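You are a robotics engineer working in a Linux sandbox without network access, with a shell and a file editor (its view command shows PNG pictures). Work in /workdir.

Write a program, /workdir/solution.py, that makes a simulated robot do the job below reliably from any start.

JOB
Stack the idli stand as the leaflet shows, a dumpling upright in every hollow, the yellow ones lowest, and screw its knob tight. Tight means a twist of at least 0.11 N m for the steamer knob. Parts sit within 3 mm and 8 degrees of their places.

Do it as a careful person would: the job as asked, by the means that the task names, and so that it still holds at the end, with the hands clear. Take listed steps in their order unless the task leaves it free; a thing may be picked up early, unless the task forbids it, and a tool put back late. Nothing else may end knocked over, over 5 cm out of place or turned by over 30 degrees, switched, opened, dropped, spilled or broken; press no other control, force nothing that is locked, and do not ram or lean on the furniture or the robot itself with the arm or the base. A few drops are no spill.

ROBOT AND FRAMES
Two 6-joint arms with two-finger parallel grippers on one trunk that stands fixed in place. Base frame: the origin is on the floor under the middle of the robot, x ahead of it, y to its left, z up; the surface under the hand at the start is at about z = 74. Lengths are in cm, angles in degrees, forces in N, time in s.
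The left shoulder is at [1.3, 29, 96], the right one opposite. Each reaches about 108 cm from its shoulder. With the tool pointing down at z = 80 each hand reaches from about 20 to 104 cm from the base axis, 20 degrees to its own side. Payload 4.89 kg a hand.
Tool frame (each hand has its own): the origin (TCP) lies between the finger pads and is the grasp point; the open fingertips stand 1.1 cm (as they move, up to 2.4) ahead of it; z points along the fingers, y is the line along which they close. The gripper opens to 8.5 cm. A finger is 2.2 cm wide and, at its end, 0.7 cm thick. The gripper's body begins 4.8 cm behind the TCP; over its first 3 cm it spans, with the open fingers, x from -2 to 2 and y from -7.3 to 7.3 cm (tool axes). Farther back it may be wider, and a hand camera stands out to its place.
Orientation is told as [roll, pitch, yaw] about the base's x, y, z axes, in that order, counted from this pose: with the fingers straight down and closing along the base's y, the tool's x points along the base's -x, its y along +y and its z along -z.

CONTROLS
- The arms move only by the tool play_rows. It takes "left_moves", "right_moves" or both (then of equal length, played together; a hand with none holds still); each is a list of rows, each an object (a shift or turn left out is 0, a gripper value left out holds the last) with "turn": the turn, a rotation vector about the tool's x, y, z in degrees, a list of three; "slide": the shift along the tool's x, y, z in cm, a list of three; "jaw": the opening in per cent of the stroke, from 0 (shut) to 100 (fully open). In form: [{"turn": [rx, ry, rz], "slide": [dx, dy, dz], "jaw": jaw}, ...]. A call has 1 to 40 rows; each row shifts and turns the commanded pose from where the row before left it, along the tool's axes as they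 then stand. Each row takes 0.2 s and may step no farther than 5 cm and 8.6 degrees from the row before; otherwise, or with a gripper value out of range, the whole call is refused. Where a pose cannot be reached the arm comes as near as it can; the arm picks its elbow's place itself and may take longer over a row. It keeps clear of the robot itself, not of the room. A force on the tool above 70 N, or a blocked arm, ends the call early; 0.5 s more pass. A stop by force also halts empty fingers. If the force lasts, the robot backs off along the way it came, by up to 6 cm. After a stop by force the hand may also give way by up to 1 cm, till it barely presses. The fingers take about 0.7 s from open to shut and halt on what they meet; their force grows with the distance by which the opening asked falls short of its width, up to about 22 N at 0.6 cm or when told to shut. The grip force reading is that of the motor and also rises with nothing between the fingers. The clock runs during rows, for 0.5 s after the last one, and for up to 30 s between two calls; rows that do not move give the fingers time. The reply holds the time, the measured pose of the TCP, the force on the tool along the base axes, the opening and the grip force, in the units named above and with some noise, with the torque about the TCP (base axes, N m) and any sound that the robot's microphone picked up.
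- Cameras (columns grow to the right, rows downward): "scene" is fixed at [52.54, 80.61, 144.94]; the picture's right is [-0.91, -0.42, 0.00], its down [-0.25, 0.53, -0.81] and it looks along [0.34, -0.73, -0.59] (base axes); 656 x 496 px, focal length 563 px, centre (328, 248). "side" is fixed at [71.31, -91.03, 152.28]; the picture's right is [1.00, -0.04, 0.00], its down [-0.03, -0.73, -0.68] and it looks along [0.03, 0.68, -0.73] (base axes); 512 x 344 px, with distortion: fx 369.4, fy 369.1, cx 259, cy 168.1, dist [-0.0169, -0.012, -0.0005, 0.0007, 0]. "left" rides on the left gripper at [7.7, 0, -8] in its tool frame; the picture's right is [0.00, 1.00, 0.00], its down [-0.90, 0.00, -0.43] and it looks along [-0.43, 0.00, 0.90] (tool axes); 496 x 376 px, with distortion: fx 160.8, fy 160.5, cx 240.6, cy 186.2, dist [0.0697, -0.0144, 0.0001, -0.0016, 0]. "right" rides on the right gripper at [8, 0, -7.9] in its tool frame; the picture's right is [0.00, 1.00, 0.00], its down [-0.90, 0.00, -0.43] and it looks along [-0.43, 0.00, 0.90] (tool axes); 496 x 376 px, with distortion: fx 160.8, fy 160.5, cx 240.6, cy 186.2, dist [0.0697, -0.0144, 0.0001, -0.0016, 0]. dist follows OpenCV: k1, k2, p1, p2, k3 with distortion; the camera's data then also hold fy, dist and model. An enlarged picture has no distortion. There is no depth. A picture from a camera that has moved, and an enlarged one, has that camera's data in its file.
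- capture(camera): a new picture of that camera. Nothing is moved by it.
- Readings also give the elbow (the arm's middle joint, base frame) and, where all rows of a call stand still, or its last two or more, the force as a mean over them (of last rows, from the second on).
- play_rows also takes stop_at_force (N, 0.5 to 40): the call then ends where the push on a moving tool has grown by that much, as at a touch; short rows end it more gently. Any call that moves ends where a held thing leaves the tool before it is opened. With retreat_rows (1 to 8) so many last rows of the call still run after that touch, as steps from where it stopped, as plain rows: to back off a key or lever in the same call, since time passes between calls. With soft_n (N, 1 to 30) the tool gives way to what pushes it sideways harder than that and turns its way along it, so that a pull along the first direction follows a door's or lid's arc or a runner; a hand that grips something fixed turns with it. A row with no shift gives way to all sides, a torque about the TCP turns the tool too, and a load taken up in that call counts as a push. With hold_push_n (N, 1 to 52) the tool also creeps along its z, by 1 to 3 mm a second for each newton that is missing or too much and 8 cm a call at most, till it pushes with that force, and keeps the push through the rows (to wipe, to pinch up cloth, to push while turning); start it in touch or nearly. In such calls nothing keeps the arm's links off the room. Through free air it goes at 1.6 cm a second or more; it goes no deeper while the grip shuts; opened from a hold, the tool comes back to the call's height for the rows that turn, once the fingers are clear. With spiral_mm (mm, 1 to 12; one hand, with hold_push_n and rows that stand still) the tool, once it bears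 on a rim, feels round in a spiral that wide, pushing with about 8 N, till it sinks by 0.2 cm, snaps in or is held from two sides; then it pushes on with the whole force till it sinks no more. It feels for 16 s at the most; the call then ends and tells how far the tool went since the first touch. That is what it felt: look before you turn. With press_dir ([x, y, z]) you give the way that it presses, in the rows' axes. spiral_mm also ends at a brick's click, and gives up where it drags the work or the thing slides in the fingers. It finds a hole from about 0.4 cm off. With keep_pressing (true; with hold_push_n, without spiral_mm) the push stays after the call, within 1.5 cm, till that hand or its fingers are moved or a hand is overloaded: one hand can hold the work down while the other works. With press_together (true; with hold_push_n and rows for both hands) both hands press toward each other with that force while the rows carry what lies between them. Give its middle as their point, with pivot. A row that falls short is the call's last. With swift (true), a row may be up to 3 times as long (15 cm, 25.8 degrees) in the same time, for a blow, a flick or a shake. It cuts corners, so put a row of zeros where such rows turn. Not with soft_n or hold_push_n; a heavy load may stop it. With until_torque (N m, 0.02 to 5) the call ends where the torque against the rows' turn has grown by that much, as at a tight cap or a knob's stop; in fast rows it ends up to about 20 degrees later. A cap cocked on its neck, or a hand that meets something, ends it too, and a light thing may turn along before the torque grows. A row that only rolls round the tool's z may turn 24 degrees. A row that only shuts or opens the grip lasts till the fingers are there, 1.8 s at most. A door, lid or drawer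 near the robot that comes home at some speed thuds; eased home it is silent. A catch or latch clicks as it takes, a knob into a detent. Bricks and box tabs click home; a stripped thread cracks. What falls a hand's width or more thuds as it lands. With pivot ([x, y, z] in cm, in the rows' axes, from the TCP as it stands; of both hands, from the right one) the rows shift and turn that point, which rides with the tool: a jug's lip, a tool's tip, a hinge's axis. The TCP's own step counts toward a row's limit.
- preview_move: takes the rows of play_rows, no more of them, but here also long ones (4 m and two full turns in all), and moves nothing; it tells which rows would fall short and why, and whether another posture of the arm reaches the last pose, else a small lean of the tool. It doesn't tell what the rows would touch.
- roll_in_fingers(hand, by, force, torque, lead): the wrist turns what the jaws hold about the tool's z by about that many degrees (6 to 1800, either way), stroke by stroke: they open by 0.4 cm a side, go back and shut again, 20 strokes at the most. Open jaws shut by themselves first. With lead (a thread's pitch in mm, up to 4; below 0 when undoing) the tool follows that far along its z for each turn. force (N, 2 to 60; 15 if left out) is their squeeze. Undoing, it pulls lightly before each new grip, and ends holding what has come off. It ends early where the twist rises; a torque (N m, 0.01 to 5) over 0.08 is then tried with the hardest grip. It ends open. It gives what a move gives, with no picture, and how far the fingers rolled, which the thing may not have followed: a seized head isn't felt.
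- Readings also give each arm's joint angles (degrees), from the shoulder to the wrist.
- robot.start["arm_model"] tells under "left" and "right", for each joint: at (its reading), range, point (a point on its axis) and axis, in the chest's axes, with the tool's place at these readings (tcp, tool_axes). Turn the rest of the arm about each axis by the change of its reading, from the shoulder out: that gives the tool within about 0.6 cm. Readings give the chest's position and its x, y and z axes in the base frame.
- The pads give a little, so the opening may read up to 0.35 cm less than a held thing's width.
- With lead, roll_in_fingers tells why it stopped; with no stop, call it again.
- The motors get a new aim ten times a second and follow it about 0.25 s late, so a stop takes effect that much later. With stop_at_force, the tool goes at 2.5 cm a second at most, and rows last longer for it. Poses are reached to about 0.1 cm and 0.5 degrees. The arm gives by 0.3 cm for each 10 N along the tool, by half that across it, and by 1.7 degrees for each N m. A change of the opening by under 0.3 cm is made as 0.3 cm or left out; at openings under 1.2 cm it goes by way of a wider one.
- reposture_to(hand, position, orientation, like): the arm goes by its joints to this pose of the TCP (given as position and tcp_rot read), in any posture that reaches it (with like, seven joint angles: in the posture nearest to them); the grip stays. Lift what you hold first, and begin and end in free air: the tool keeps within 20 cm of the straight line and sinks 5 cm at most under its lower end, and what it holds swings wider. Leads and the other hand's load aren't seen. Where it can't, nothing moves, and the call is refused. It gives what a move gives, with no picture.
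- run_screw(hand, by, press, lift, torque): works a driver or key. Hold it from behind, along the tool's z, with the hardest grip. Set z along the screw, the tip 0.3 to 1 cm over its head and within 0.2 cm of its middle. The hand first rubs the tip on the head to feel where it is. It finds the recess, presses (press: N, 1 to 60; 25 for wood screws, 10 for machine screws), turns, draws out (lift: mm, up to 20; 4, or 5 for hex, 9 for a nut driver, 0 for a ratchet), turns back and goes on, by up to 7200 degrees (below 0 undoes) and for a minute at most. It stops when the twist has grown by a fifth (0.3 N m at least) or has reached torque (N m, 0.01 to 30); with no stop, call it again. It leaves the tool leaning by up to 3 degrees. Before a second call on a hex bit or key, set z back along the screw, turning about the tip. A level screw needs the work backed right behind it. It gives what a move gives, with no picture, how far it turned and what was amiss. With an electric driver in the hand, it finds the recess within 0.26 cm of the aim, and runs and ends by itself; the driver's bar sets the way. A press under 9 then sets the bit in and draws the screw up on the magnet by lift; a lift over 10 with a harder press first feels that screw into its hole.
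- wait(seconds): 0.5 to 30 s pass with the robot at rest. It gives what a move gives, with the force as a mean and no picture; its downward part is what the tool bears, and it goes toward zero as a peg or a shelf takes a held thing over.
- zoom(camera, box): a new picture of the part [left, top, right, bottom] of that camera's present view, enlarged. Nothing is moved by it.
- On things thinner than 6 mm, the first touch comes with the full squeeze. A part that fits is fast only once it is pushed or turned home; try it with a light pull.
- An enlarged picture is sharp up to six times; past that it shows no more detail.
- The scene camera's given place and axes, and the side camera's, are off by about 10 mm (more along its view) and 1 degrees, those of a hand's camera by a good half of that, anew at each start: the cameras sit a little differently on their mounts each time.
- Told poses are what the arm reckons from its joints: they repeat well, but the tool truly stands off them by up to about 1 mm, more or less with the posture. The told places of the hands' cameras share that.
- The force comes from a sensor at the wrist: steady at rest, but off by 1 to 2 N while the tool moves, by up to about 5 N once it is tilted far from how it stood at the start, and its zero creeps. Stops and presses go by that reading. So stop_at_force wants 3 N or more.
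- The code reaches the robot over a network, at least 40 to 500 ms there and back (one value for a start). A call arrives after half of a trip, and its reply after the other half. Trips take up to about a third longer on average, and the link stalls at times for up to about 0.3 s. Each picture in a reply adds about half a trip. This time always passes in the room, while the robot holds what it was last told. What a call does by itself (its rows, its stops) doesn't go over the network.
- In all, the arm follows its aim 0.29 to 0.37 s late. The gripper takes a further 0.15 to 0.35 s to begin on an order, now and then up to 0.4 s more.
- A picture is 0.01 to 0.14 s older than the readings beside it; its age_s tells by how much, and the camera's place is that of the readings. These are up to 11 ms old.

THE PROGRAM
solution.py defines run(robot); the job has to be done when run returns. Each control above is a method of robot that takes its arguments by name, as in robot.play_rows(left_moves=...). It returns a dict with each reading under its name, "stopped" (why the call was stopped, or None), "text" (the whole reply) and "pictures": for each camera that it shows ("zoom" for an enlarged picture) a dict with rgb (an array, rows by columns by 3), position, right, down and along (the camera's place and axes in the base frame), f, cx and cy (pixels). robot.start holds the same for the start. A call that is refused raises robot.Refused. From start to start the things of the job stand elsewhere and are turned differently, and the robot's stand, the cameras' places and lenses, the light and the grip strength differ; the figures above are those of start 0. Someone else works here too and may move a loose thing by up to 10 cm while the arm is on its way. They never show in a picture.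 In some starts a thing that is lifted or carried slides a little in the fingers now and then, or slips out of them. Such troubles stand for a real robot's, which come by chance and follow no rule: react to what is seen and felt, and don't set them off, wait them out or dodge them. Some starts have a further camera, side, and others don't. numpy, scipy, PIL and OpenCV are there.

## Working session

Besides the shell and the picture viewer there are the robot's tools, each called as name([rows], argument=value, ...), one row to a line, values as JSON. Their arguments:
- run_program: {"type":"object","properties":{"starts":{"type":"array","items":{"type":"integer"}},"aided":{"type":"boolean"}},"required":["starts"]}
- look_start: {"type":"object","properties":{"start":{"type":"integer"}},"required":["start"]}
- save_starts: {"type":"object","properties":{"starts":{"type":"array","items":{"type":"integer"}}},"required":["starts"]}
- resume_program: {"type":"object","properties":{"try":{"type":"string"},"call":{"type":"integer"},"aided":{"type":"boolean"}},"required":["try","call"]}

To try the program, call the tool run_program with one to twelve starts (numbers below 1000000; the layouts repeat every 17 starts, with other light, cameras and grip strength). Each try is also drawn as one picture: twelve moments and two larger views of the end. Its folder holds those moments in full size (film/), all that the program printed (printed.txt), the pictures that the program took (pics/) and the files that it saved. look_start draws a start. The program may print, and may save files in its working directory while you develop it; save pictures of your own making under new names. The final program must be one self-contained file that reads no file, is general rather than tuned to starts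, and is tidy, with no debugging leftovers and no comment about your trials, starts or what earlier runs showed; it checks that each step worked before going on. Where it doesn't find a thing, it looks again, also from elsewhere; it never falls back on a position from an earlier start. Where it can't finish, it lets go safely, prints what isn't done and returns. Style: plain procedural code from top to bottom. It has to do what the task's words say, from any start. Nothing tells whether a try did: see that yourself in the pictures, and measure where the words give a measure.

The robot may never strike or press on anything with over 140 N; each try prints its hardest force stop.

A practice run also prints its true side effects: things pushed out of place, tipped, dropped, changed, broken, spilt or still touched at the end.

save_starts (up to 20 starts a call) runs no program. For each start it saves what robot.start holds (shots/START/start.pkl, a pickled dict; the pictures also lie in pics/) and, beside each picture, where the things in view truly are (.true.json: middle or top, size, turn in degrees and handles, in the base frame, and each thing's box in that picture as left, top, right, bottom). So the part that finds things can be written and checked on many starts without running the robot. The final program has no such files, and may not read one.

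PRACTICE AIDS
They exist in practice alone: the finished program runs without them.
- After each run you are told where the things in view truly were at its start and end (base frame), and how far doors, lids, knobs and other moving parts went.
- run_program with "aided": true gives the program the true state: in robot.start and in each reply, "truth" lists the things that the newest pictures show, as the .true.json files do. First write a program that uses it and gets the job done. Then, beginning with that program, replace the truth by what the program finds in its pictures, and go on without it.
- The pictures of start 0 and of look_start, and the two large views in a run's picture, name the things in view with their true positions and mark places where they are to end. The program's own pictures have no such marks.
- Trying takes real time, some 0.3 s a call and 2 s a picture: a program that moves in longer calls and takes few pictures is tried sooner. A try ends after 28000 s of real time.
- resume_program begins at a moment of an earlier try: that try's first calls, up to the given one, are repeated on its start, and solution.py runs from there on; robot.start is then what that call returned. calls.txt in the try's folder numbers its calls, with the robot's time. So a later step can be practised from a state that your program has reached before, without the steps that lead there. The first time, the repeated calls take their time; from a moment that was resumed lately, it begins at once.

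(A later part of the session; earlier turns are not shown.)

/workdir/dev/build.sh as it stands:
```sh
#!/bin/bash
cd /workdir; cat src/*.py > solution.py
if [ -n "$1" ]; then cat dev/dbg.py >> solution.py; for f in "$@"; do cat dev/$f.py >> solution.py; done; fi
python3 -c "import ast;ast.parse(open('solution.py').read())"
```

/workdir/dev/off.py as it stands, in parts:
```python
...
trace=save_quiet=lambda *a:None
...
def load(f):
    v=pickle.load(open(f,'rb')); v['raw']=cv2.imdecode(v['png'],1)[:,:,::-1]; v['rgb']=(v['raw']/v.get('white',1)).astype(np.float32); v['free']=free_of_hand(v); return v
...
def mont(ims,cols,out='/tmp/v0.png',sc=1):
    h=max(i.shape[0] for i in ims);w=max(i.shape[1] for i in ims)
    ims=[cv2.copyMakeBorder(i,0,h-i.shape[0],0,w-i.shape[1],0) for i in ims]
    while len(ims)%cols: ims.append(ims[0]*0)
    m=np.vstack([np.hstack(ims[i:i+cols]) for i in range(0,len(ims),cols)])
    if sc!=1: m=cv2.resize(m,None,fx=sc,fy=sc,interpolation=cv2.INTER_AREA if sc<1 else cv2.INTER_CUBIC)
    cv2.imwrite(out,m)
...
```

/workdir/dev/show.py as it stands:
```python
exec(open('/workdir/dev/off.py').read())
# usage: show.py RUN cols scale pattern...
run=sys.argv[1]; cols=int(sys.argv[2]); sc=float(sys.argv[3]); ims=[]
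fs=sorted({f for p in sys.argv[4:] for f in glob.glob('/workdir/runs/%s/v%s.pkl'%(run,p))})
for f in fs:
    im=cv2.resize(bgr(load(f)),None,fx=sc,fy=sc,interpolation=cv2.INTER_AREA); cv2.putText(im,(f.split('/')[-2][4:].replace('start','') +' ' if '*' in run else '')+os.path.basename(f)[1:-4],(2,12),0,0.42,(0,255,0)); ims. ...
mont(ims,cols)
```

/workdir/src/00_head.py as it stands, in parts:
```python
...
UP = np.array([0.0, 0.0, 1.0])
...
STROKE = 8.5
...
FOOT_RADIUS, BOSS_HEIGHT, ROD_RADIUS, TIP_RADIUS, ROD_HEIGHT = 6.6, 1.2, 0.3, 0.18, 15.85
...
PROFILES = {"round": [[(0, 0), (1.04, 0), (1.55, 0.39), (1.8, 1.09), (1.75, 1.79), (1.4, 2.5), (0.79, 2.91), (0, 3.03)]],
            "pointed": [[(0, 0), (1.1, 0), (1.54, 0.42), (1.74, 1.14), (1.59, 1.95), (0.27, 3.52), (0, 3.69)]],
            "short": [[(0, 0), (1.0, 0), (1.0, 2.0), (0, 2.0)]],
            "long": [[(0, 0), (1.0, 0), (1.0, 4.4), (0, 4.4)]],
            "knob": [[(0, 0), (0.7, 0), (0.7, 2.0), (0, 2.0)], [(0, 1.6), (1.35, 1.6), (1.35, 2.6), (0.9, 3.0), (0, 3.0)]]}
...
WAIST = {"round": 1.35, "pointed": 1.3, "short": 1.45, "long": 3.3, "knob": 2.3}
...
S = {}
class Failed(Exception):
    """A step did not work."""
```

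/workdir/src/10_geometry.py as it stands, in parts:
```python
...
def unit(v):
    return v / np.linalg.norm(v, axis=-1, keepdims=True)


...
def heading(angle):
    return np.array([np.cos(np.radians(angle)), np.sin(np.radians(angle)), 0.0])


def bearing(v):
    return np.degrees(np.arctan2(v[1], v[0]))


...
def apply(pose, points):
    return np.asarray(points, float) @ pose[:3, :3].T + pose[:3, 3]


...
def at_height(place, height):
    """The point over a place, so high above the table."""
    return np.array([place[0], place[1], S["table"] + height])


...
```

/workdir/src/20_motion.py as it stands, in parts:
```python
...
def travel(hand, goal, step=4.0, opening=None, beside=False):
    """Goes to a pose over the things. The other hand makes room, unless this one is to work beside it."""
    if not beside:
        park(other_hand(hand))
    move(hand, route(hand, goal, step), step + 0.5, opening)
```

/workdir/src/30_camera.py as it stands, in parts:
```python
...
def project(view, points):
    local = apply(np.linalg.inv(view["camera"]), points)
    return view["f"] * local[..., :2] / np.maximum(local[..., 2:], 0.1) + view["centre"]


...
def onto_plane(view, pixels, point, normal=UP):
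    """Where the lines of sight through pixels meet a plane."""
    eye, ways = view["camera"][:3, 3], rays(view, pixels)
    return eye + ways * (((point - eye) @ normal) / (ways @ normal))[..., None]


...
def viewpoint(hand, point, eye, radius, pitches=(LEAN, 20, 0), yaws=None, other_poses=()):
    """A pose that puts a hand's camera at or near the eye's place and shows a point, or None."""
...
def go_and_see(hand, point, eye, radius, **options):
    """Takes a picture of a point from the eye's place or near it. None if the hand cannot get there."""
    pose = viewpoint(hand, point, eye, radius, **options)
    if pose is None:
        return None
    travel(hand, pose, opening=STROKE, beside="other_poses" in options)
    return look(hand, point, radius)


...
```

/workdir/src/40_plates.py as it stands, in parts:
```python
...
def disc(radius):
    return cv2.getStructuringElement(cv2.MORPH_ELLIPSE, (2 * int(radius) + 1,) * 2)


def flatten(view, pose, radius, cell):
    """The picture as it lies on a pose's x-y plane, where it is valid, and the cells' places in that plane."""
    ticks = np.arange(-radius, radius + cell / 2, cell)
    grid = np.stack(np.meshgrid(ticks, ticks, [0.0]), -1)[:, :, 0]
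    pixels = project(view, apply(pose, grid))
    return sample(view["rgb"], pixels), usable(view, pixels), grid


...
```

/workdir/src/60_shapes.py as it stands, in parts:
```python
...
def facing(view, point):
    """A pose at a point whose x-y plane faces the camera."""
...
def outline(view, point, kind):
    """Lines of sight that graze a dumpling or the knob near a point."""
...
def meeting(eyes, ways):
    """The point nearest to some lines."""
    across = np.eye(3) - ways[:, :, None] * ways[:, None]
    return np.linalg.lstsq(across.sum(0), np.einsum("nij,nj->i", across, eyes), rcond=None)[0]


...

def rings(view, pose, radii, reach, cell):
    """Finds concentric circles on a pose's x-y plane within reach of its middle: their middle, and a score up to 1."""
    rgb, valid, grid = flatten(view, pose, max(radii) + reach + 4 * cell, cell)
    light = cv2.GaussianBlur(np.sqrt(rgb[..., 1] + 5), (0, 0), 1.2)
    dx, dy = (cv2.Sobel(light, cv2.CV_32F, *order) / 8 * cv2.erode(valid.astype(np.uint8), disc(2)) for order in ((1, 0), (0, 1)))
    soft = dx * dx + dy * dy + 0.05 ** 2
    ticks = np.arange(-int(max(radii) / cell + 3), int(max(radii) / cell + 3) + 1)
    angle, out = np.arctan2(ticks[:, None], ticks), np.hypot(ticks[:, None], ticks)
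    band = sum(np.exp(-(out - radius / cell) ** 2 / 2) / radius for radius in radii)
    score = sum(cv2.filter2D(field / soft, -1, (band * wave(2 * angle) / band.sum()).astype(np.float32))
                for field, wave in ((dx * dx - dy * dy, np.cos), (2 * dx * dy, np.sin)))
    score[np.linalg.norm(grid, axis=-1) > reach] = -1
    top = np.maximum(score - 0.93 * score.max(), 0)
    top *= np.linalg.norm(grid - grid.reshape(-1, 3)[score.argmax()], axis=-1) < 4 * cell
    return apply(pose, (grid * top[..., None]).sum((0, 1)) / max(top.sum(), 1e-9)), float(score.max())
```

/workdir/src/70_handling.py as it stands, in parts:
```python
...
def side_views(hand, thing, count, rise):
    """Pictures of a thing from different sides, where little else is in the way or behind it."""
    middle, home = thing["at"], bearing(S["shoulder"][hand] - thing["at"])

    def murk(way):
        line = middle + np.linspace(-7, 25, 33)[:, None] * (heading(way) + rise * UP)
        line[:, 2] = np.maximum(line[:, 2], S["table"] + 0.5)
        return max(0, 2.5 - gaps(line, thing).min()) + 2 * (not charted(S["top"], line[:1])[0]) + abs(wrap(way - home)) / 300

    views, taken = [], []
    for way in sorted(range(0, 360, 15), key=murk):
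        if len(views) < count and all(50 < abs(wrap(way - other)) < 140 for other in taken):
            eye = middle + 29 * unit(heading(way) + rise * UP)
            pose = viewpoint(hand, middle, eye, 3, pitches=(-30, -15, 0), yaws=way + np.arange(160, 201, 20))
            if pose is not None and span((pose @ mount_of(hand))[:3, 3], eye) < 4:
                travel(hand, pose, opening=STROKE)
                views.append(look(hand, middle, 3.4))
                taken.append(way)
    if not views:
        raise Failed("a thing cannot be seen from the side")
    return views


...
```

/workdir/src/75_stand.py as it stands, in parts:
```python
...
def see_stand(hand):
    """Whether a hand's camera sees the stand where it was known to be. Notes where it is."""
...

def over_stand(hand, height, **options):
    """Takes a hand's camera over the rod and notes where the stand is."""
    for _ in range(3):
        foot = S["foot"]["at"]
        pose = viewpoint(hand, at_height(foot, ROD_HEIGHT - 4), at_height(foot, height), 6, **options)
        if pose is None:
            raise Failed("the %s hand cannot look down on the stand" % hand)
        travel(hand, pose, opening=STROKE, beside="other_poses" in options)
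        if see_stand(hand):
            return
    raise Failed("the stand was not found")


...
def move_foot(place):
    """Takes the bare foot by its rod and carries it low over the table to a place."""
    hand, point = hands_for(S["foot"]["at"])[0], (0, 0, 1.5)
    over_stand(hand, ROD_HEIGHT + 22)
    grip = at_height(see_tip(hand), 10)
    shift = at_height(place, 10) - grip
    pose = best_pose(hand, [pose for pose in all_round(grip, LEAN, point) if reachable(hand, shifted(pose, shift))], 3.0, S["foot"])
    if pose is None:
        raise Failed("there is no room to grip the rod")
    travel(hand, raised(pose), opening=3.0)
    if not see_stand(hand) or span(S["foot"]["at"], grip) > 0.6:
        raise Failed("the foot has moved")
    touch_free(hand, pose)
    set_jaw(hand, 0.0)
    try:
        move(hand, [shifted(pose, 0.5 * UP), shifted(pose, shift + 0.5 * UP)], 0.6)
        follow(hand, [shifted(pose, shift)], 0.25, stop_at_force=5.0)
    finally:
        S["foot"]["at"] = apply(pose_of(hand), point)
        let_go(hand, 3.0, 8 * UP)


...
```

View /tmp/v0.png

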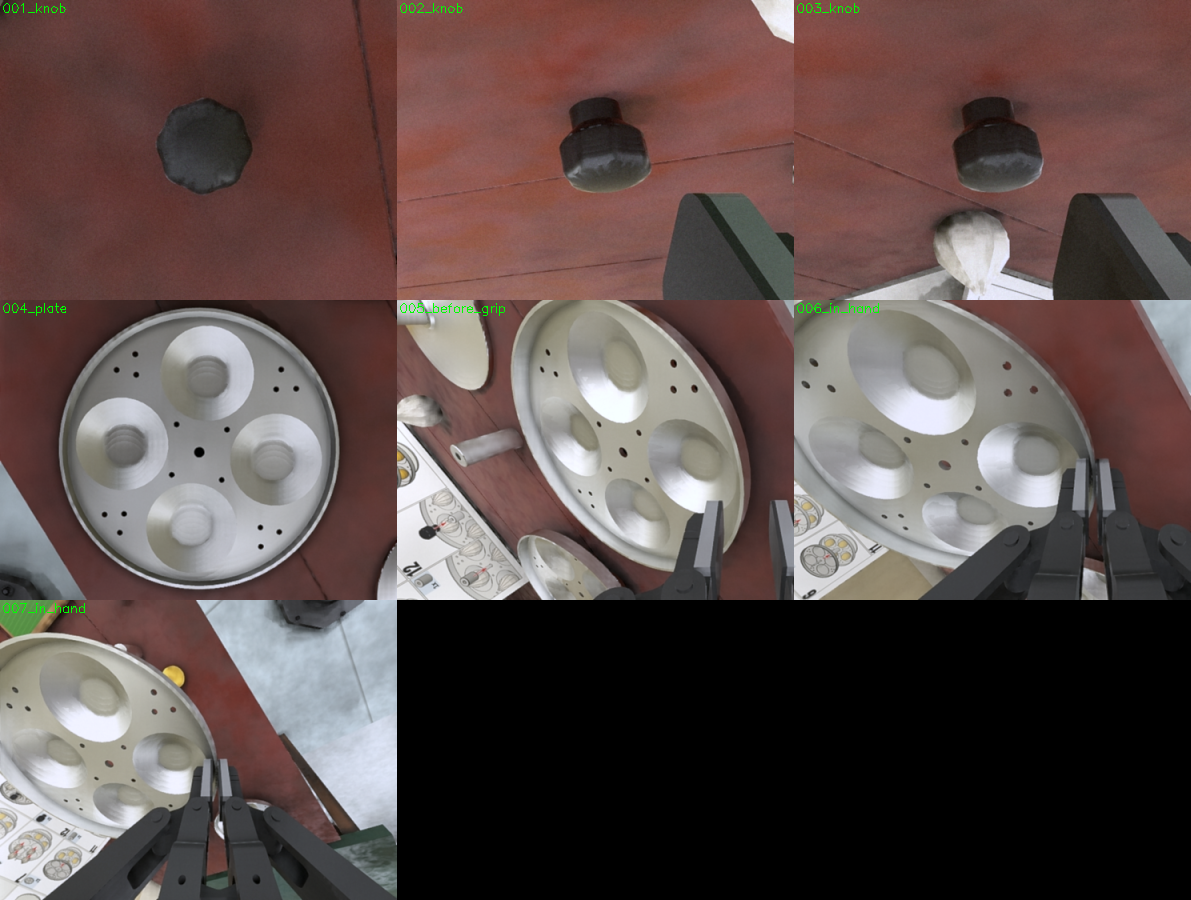

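```bash
cd /workdir && python3 - <<'E'
def sub(f,a,b):
    s=open(f).read(); assert a in s,(f,a); open(f,'w').write(s.replace(a,b,1))
sub('src/75_stand.py','''def over_stand(hand, height, **options):
    """Takes a hand's camera over the rod and notes where the stand is."""
    for _ in range(3):
        foot = S["foot"]["at"]
        pose = viewpoint(hand, at_height(foot, ROD_HEIGHT - 4), at_height(foot, height), 6, **options)
        if pose is None:
            raise Failed("the %s hand cannot look down on the stand" % hand)
        travel(hand, pose, opening=STROKE, beside="other_poses" in options)
        if see_stand(hand):
            return
''','''def over_stand(hand, height=ROD_HEIGHT + 22, other_poses=()):
    """Takes a hand's camera over the rod, clear of the other arm at some poses, and notes where the stand is."""
    for _ in range(3):
        foot = S["foot"]["at"]
        away = heading(bearing(foot - other_poses[0][:3, 3])) if other_poses else np.zeros(3)
        for off in (3, 5, 7, 9, 12):
            pose = viewpoint(hand, at_height(foot, ROD_HEIGHT - 4), at_height(foot + off * away, height), 6, other_poses=other_poses)
            if pose is not None:
                break
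        else:
            raise Failed("the %s hand cannot look down on the stand" % hand)
        trace(None, "over", off)
        travel(hand, pose, opening=STROKE, beside=bool(other_poses))
        if see_stand(hand):
            return
''')
s=open('src/75_stand.py').read().replace(', ROD_HEIGHT + 22)\n',')\n'); open('src/75_stand.py','w').write(s)
sub('src/30_camera.py','travel(hand, pose, opening=STROKE, beside="other_poses" in options)','travel(hand, pose, opening=STROKE)')
E
cat > /tmp/a.py <<'E'
exec(open('/workdir/dev/off.py').read())
vs=[load(f) for f in sorted(glob.glob('/workdir/runs/014_start31/v00[123]*'))]
at=vs[0]['args'][0]; print(at)
ws=[outline(v,at,'knob') for v in vs]; print([len(w) for w in ws])
eyes=np.array([v['camera'][:3,3] for v in vs]); m=meeting(eyes,unit(np.array([w.mean(0) for w in ws]))); print(m)
ims=[]
for v,w in zip(vs,ws):
    pl=facing(v,m); rgb,valid,grid=flatten(v,pl,2.2,0.01); im=np.ascontiguousarray(np.clip(rgb*2.2,0,255).astype(np.uint8)[:,:,::-1])
    for p in w:
        q=apply(np.linalg.inv(pl),onto_plane(v,project(v,v['camera'][:3,3]+10*p),m,pl[:3,2])); cv2.circle(im,(int(q[0]*100+220),int(q[1]*100+220)),2,(0,255,0),-1)
    ims.append(im); print(np.degrees(np.arccos(-pl[2,2])))
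mont(ims,3)
E
python3 /tmp/a.py; dev/build.sh r1
```

```text
[ 96.74 -33.31  75.68]
[72, 56, 0]
 ** On entry to DLASCL parameter number  4 had an illegal value
 ** On entry to DLASCL parameter number  4 had an illegal value/tmp/a.py:5: RuntimeWarning: Mean of empty slice.
  eyes=np.array([v['camera'][:3,3] for v in vs]); m=meeting(eyes,unit(np.array([w.mean(0) for w in ws]))); print(m)
numpy/_core/_methods.py:136: RuntimeWarning: invalid value encountered in divide
  ret = um.true_divide(
Traceback (most recent call last):
  File "/tmp/a.py", line 5, in <module>
    eyes=np.array([v['camera'][:3,3] for v in vs]); m=meeting(eyes,unit(np.array([w.mean(0) for w in ws]))); print(m)
                                                      ~~~~~~~^^^^^^^^^^^^^^^^^^^^^^^^^^^^^^^^^^^^^^^^^^^^^^
  File "src", line 920, in meeting
numpy.linalg.LinAlgError: SVD did not converge in Linear Least Squares
```

View /tmp/v0.png

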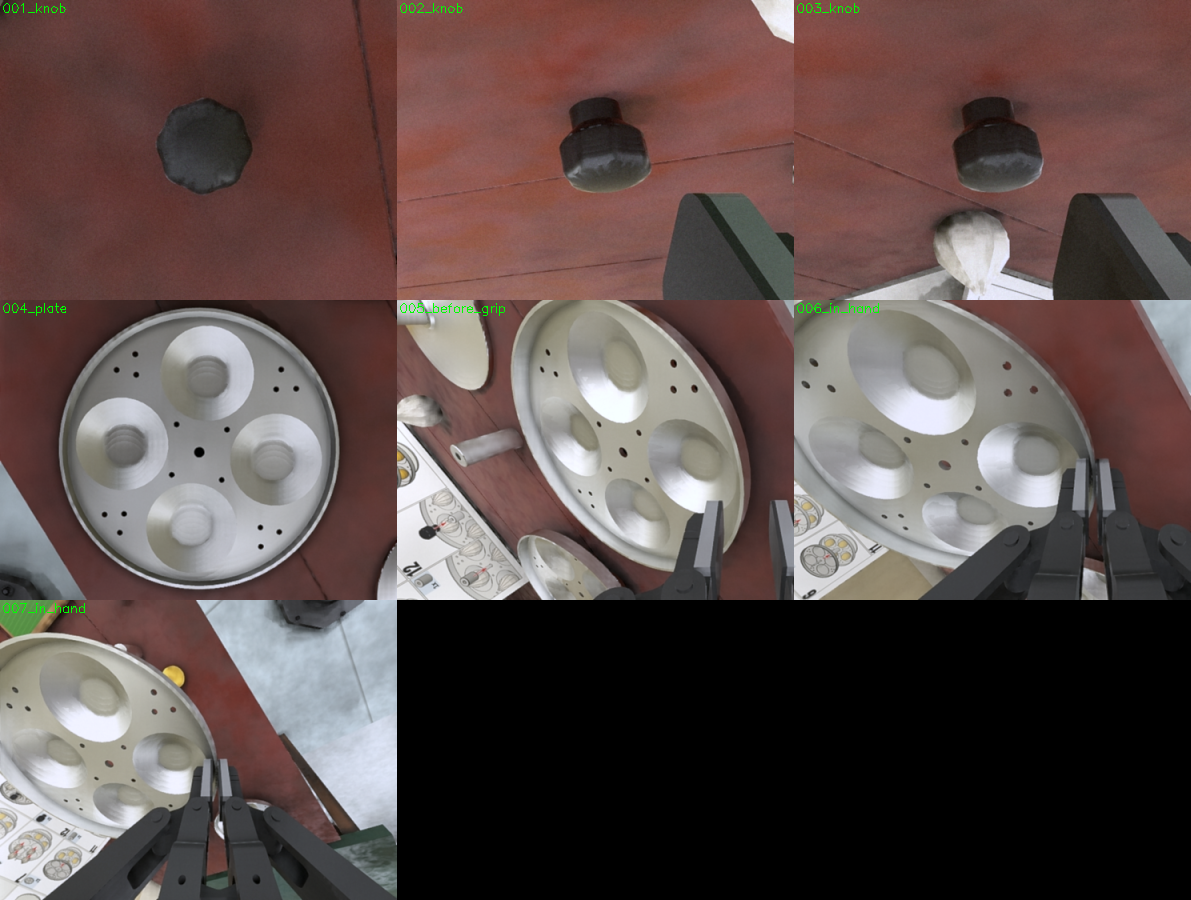

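resume_program(try="runs/010_start31", call=75)

```text
start 31: the program crashed; ended at 389 s after 114 calls; force stops 0; side effects: steam dumpling03 on the floor; picture: runs/015_start31/film.png
truly, at the start (base frame, cm): steamer foot middle [82.0, -3.0, 81.9], turned -90.0 degrees; short spacer middle [77.0, -13.1, 75.0], turned 34.0 degrees; steamer plate middle [70.5, 15.6, 75.2], turned -81.0 degrees; round dumpling middle [73.7, -51.7, 75.5], turned 129.0 degrees; round dumpling middle [67.6, 0.9, 75.5], turned -121.0 degrees; round dumpling middle [97.1, -12.0, 75.5], turned 84.0 degrees; round dumpling middle [65.2, -18.1, 76.5], turned -35.0 degrees; long spacer middle [70.4, -5.9, 76.2], turned 140.0 degrees; steamer plate middle [76.0, 40.4, 75.2], turned -68.0 degrees; pointed dumpling middle [72.8, -32.9, 76.8], turned 5.0 degrees; pointed dumpling middle [96.2, -1.0, 75.8], turned 145.0 degrees; pointed dumpling middle [60.2, -26.9, 75.8], turned 97.0 degrees; pointed dumpling middle [89.7, -26.9, 75.8], turned -47.0 degrees; long spacer middle [84.8, 8.3, 76.2], turned 72.0 degrees; steamer plate middle [92.2, 25.7, 75.2], turned -49.0 degrees; pointed dumpling middle [89.2, -14.0, 75.8], turned 26.0 degrees
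truly, at the end (base frame, cm): steamer foot middle [82.0, -3.0, 81.9], turned -90.0 degrees; short spacer middle [82.0, -3.0, 76.2], turned 60.0 degrees; steamer plate middle [82.0, -3.1, 77.2], turned -81.0 degrees; round dumpling middle [73.7, -51.7, 75.5], turned 129.0 degrees; round dumpling middle [84.9, 1.1, 77.8], turned 140.0 degrees; round dumpling middle [79.0, -7.2, 77.8], turned 124.0 degrees; round dumpling middle [48.6, -22.0, 2.8], turned -49.0 degrees; long spacer middle [70.4, -5.9, 76.2], turned 140.0 degrees; steamer plate middle [76.0, 40.4, 75.2], turned -68.0 degrees; pointed dumpling middle [72.8, -32.9, 76.8], turned 5.0 degrees; pointed dumpling middle [96.2, -1.0, 75.8], turned 145.0 degrees; pointed dumpling middle [60.2, -26.9, 75.8], turned 97.0 degrees; pointed dumpling middle [89.7, -26.9, 75.8], turned -47.0 degrees; long spacer middle [84.8, 8.3, 76.2], turned 72.0 degrees; steamer plate middle [92.2, 25.7, 75.2], turned -49.0 degrees; pointed dumpling middle [89.2, -14.0, 75.8], turned 26.0 degrees
Traceback (most recent call last):
  File "solution.py", line 1676, in run
    hand=fetch('round','round',(LEAN,50),hollow(i),'hollow'); set_dumpling(hand,i)
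                                                              ~~~~~~~~~~~~^^^^^^^^
  File "solution.py", line 1609, in set_dumpling
    travel(hand, drawn_in(hand, raised(pose)), 3.0)
    ~~~~~~^^^^^^^^^^^^^^^^^^^^^^^^^^^^^^^^^^^^^^^^^
  File "solution.py", line 360, in travel
    move(hand, route(hand, goal, step), step + 0.5, opening)
    ~~~~^^^^^^^^^^^^^^^^^^^^^^^^^^^^^^^^^^^^^^^^^^^^^^^^^^^^
  File "solution.py", line 310, in move
    raise Failed("the %s hand was %s" % (hand, S["reply"]["stopped"]))
<run_path>.Failed: the right hand was stopped in row 8 (right hand): the held thing left the tool; the commanded pose is now the measured one
```

```bash
cd /workdir && cat runs/015_start31/log.txt | cut -c1-230; tail -12 runs/015_start31/calls.txt | cut -c1-200
```

```text
4 c87 t177 plate [70.49 15.54 75.48] 9.59 9.59
5 c89 t185 before grip [0.03 0.1  0.06]
6 c94 t193 in hand 0.59 [-0.24  0.48  2.97] [-14.75 -14.96   0.61] 0.48 42.7
7 c96 t197 in hand 0.56 [ 0.   -0.01 -0.04] [ 0.03  0.04 -0.02] 0.48 42.2
8 c96 t197 over 3
9 c98 t202 stand [-0.01  0.1   0.  ] 0.99
10 c99 t202 tip [ 0.05 -0.04  0.  ] 0.71
11 c101 t206 in hand 0.60 [-0.03  0.03 -0.77] [2.16 2.27 0.2 ] 0.48 42.1
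12 c103 t208 watch 0.73 [-0.13 -0.07  1.04] -0.10 [ 0.25 -0.07 -0.48]
13 c105 t210 watch 0.74 [-0.01  0.03  1.01] -0.09 [ 0.36 -0.1  -0.49]
14 c107 t214 in hand 0.59 [ 0.    0.01 -0.03] [ 0.16  0.22 -0.01] 0.48 42.6
15 c109 t218 in hand 0.60 [-0.01  0.   -0.01] [0.21 0.13 0.07] 0.48 42.6
16 c111 t224 in hand 0.60 [-0.01  0.   -0.02] [0.06 0.06 0.  ] 0.48 42.7
17 c111 t224 plate down [ 0.04 -0.1   0.03]
18 c116 t238 top plate 0.80 [ 0.02 -0.07 -0.02] 9.12 0.20
19 c116 t238 CHECKPOINT c
20 c124 t256 exam round [67.39  1.05 75.68]
23 c124 t256 fit round 0.018 0.21 [67.52  0.93 75.35] 0.01 [(0.018, 0), (0.025, 125), (0.027, 50), (0.028, 55)]
24 c126 t263 centre round [-0.02  0.08 -0.07] 0.00 72
25 c130 t270 squeeze 3.40 3.47 0.7
26 c131 t271 squeeze 3.09 3.15 2.7
27 c135 t286 stand [ 0.05 -0.07  0.  ] 0.68
28 c137 t288 top plate 0.54 [-0.05  0.   -0.03] 9.01 0.26
30 c145 t300 set [84.98  1.2  76.3 ]
31 c153 t316 exam round [ 97.02 -11.88  75.68]
34 c153 t316 fit round 0.015 0.29 [ 96.98 -11.89  75.36] 0.03 [(0.015, 0), (0.027, 53), (0.029, 53), (0.03, 126)]
35 c155 t325 centre round [ 0.07  0.02 -0.08] 0.00 72
36 c159 t332 squeeze 3.40 3.29 2.3
37 c162 t338 stand [-0.14 -0.04  0.  ] 0.73
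38 c164 t341 top plate 0.63 [ 0.06 -0.02  0.  ] 9.41 0.27
40 c172 t353 set [78.86 -7.32 76.3 ]
41 c180 t369 exam round [ 65.29 -18.07  75.68]
44 c180 t369 fit round 0.025 6.38 [ 65.19 -18.11  76.37] 0.93 [(0.025, 6), (0.029, 144), (0.034, 45), (0.035, 143)]
45 c182 t376 centre round [ 0.07 -0.02 -0.12] 0.00 71
46 c186 t383 squeeze 3.40 3.45 0.9
47 c187 t384 squeeze 3.09 3.15 3.5
48 c189 t386 REPLY play_rows stopped in row 8 (right hand): the held thing left the tool; the comma [] [(3.04, 0.0, [2.1, 0.9, 0.7]), (2.0, 0.0, [-0.3, -0.3, -0.4])]
178 365.4 s zoom
179 369.1 s play_rows
180 369.6 s zoom
181 375.6 s play_rows
182 375.9 s zoom
183 377.5 s play_rows
184 379.5 s play_rows
185 380.9 s play_rows
186 382.7 s play_rows
187 384.4 s play_rows
188 386.3 s play_rows
189 388.9 s play_rows
```

View /workdir/runs/015_start31/film.png

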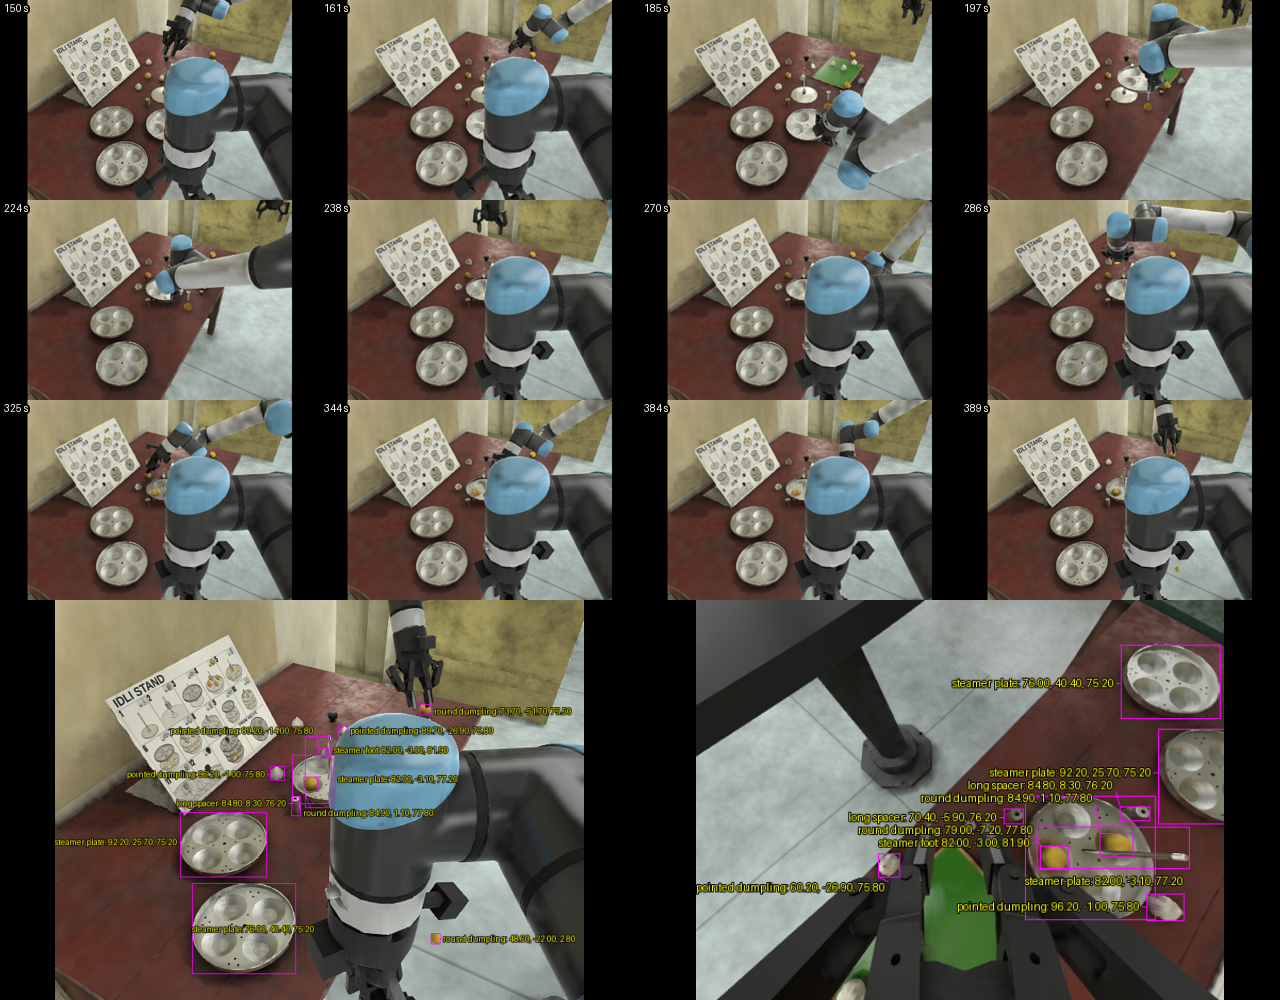

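```bash
cd /workdir && cat > dev/ol.py <<'E'
exec(open('/workdir/dev/off.py').read())
# usage: ol.py RUN cols kind pattern...
run,cols,kind=sys.argv[1],int(sys.argv[2]),sys.argv[3]; ims=[]
for f in sorted({f for p in sys.argv[4:] for f in glob.glob('/workdir/runs/%s/v%s.pkl'%(run,p))}):
    v=load(f); at=v['args'][0]; k=kind if kind!='-' else f[:-4].split('_')[-1]; w=outline(v,at,k)
    pl=facing(v,at); rgb,valid,grid=flatten(v,pl,3.0,0.02); im=np.ascontiguousarray(np.clip(rgb*(2 if k=='knob' else 1),0,255).astype(np.uint8)[:,:,::-1])
    for p in w:
        q=apply(np.linalg.inv(pl),onto_plane(v,project(v,v['camera'][:3,3]+10*p),at,pl[:3,2])); cv2.circle(im,(int(round(q[0]*50+150)),int(round(q[1]*50+150))),1,(255,0,0),-1)
    cv2.putText(im,'%s %d %d'%(os.path.basename(f)[1:4],np.degrees(np.arccos(-pl[2,2])),len(w)),(2,12),0,0.42,(0,255,0)); ims.append(im)
mont(ims,cols)
E
python3 dev/ol.py 015_start31 4 - '00[123]*' '04[123]*' '03[23]*'; cp /tmp/v0.png /tmp/v1.png; python3 dev/show.py 015_start31 3 0.6 '02[89]*' '030*' '03[89]*' '040*'
```

```text
(no output)
```

View /tmp/v1.png

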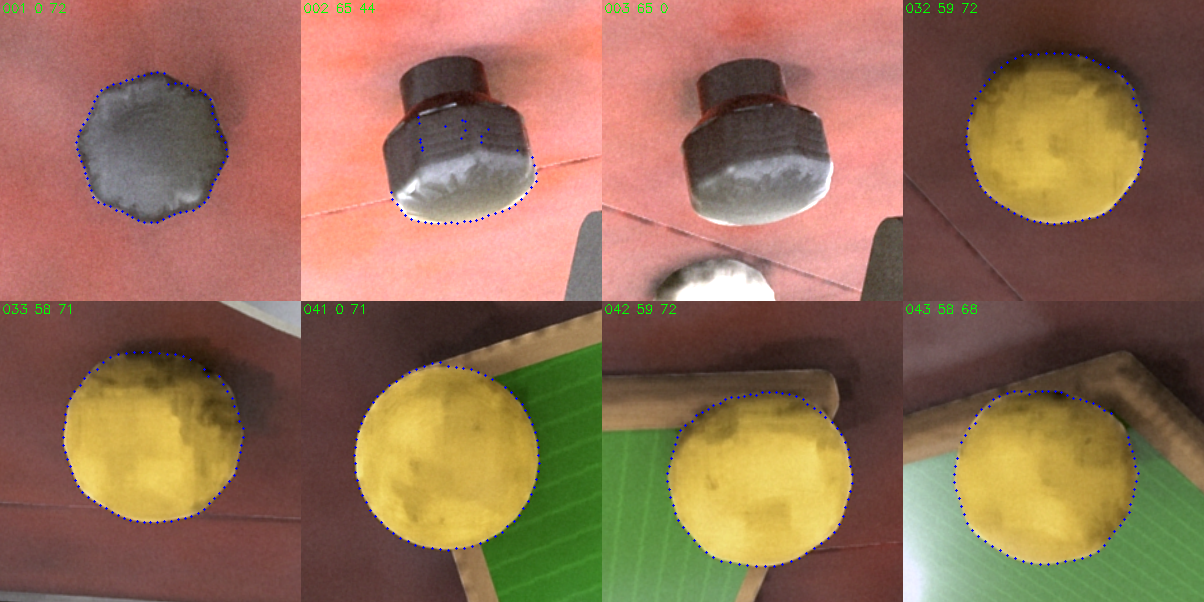

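View /tmp/v0.png

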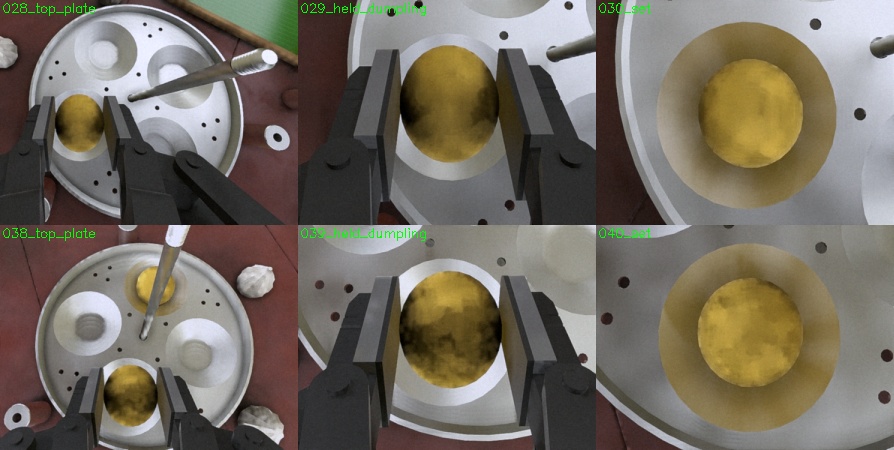

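```bash
cd /workdir && python3 - <<'E'
s=open('src/60_shapes.py').read()
s=s[:s.index('def rings(view')]+'''def match_edges(view, pose, pattern, reach, cell):
    """Finds a pattern of edges on a pose's x-y plane within reach of its middle: its place, and a score up to 1.

    The pattern is a square of complex numbers, each with the weight and twice the direction of an edge.
    """
    rgb, valid, grid = flatten(view, pose, (len(pattern) // 2 + 1 + np.ceil(reach / cell)) * cell, cell)
    light = cv2.GaussianBlur(np.sqrt(rgb + 5), (0, 0), 1.2)
    slope = (cv2.Sobel(light, cv2.CV_32F, 1, 0) + 1j * cv2.Sobel(light, cv2.CV_32F, 0, 1)) / 8
    edges = (slope ** 2).mean(-1) / ((np.abs(slope) ** 2).mean(-1) + 0.05 ** 2) * cv2.erode(valid.astype(np.uint8), disc(2))
    score = sum(cv2.filter2D(part(edges).astype(np.float32), -1, part(pattern / np.abs(pattern).sum()).astype(np.float32))
                for part in (np.real, np.imag))
    score[np.linalg.norm(grid, axis=-1) > reach] = -1
    top = np.maximum(score - score.max() + 0.07 * abs(score.max()) + 1e-6, 0)
    top *= np.linalg.norm(grid - grid.reshape(-1, 3)[score.argmax()], axis=-1) < 4 * cell
    return apply(pose, (grid * top[..., None]).sum((0, 1)) / top.sum()), float(score.max())


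def rings(view, pose, radii, reach, cell):
    """Finds concentric circles on a pose's x-y plane within reach of its middle: their middle, and a score."""
    ticks = np.arange(-int(max(radii) / cell + 3), int(max(radii) / cell + 3) + 1)
    places = ticks + 1j * ticks[:, None]
    band = sum(np.exp(-(np.abs(places) - radius / cell) ** 2 / 2) / radius for radius in radii)
    return match_edges(view, pose, band * np.exp(2j * np.angle(places)), reach, cell)


def silhouette(view, shape, middle, axis, reach, cell=0.04):
    """Finds the outline of a thing whose axis is known, within reach of a guess: its middle, and a score."""
    plane, half = facing(view, middle), int(3.8 / cell)
    first = unit(np.cross(axis, [0.3, 0.9, 0.1]))
    around = np.array([heading(a)[:2] for a in range(0, 360, 10)]) @ [first, np.cross(axis, first)]
    shade = np.zeros((2 * half + 1,) * 2, np.uint8)
    for profile in PROFILES[shape]:
        points = np.vstack([middle + radius * around + (up - WAIST[shape]) * axis for radius, up in profile])
        flat = apply(np.linalg.inv(plane), onto_plane(view, project(view, points), middle, plane[:3, 2]))[:, :2]
        cv2.fillConvexPoly(shade, cv2.convexHull((16 * (flat / cell + half)).astype(np.int32)), 255, cv2.LINE_AA, 4)
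    down, right = np.gradient(cv2.GaussianBlur(cv2.erode(shade, np.ones((2, 2))) / 2 + cv2.erode(shade, np.ones((2, 2)), anchor=(0, 0)) / 2, (0, 0), 1.0))
    slope = right + 1j * down
    return match_edges(view, plane, np.abs(slope) * np.exp(2j * np.angle(slope)), reach, cell)
'''
open('src/60_shapes.py','w').write(s)
E
cat > /tmp/a.py <<'E'
exec(open('/workdir/dev/off.py').read())
from scipy.optimize import minimize
vs=[load(f) for r in ('014','015') for f in sorted(glob.glob('/workdir/runs/%s_start31/v00[123]*'%r))]
at=vs[0]['args'][0]
def setp(p):
    rs,h0,h1,h2,rh,rt,H=p
    PROFILES['knob']=[[(0,0),(rs,0),(rs,h1),(0,h1)],[(0,h0),(rs,h0),(rh,h1),(rh,h2),(rt,H),(0,H)]]
WAIST['knob']=1.8
def f(p):
    setp(p); return -np.mean([silhouette(v,'knob',at,UP,0.8)[1] for v in vs[:3]])
p=np.array([0.85,0.9,1.3,2.2,1.43,1.0,2.6])
print(f(p))
r=minimize(f,p,method='Nelder-Mead',options=dict(maxfev=350,initial_simplex=np.vstack([p,p+0.12*np.eye(7)])));print(r.x,r.fun); setp(r.x)
ms=[silhouette(v,'knob',at,UP,0.8) for v in vs]; print([round(m[1],2) for m in ms])
eyes=np.array([v['camera'][:3,3] for v in vs]); print(meeting(eyes,unit(np.array([m[0] for m in ms])-eyes)))
for ax in (-UP,heading(0),heading(90),heading(200)): print([round(silhouette(v,'knob',at,ax,1.2)[1],2) for v in vs[:3]])
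for f_ in sorted(glob.glob('/workdir/runs/015_start31/v*_set.pkl')):
    v=load(f_); b=v['args'][0]+1.35*UP
    print([(silhouette(v,'round',b,ax,0.8)[0]-b,round(silhouette(v,'round',b,ax,0.8)[1],2)) for ax in (UP,heading(0),heading(90))])
E
time python3 /tmp/a.py
```

```text
-0.7957385579744974
[0.88 0.8  1.39 2.29 1.46 1.19 2.63] -0.8339110612869263
[0.76, 0.89, 0.86, 0.78, 0.87, 0.84]
[ 96.77 -33.24  75.8 ]
[0.75, 0.42, 0.47]
[0.33, 0.47, 0.29]
[0.42, 0.4, 0.37]
[0.39, 0.51, 0.42]
[(array([-0.21, -0.05,  0.  ]), 0.85), (array([-0.28, -0.05,  0.  ]), 0.65), (array([-0.21, -0.01,  0.  ]), 0.66)]
[(array([ 0.05,  0.06, -0.  ]), 0.81), (array([ 0.04,  0.05, -0.  ]), 0.6), (array([ 0.05,  0.06, -0.  ]), 0.65)]
real	0m14.316s
user	0m14.363s
sys	0m0.048s
```

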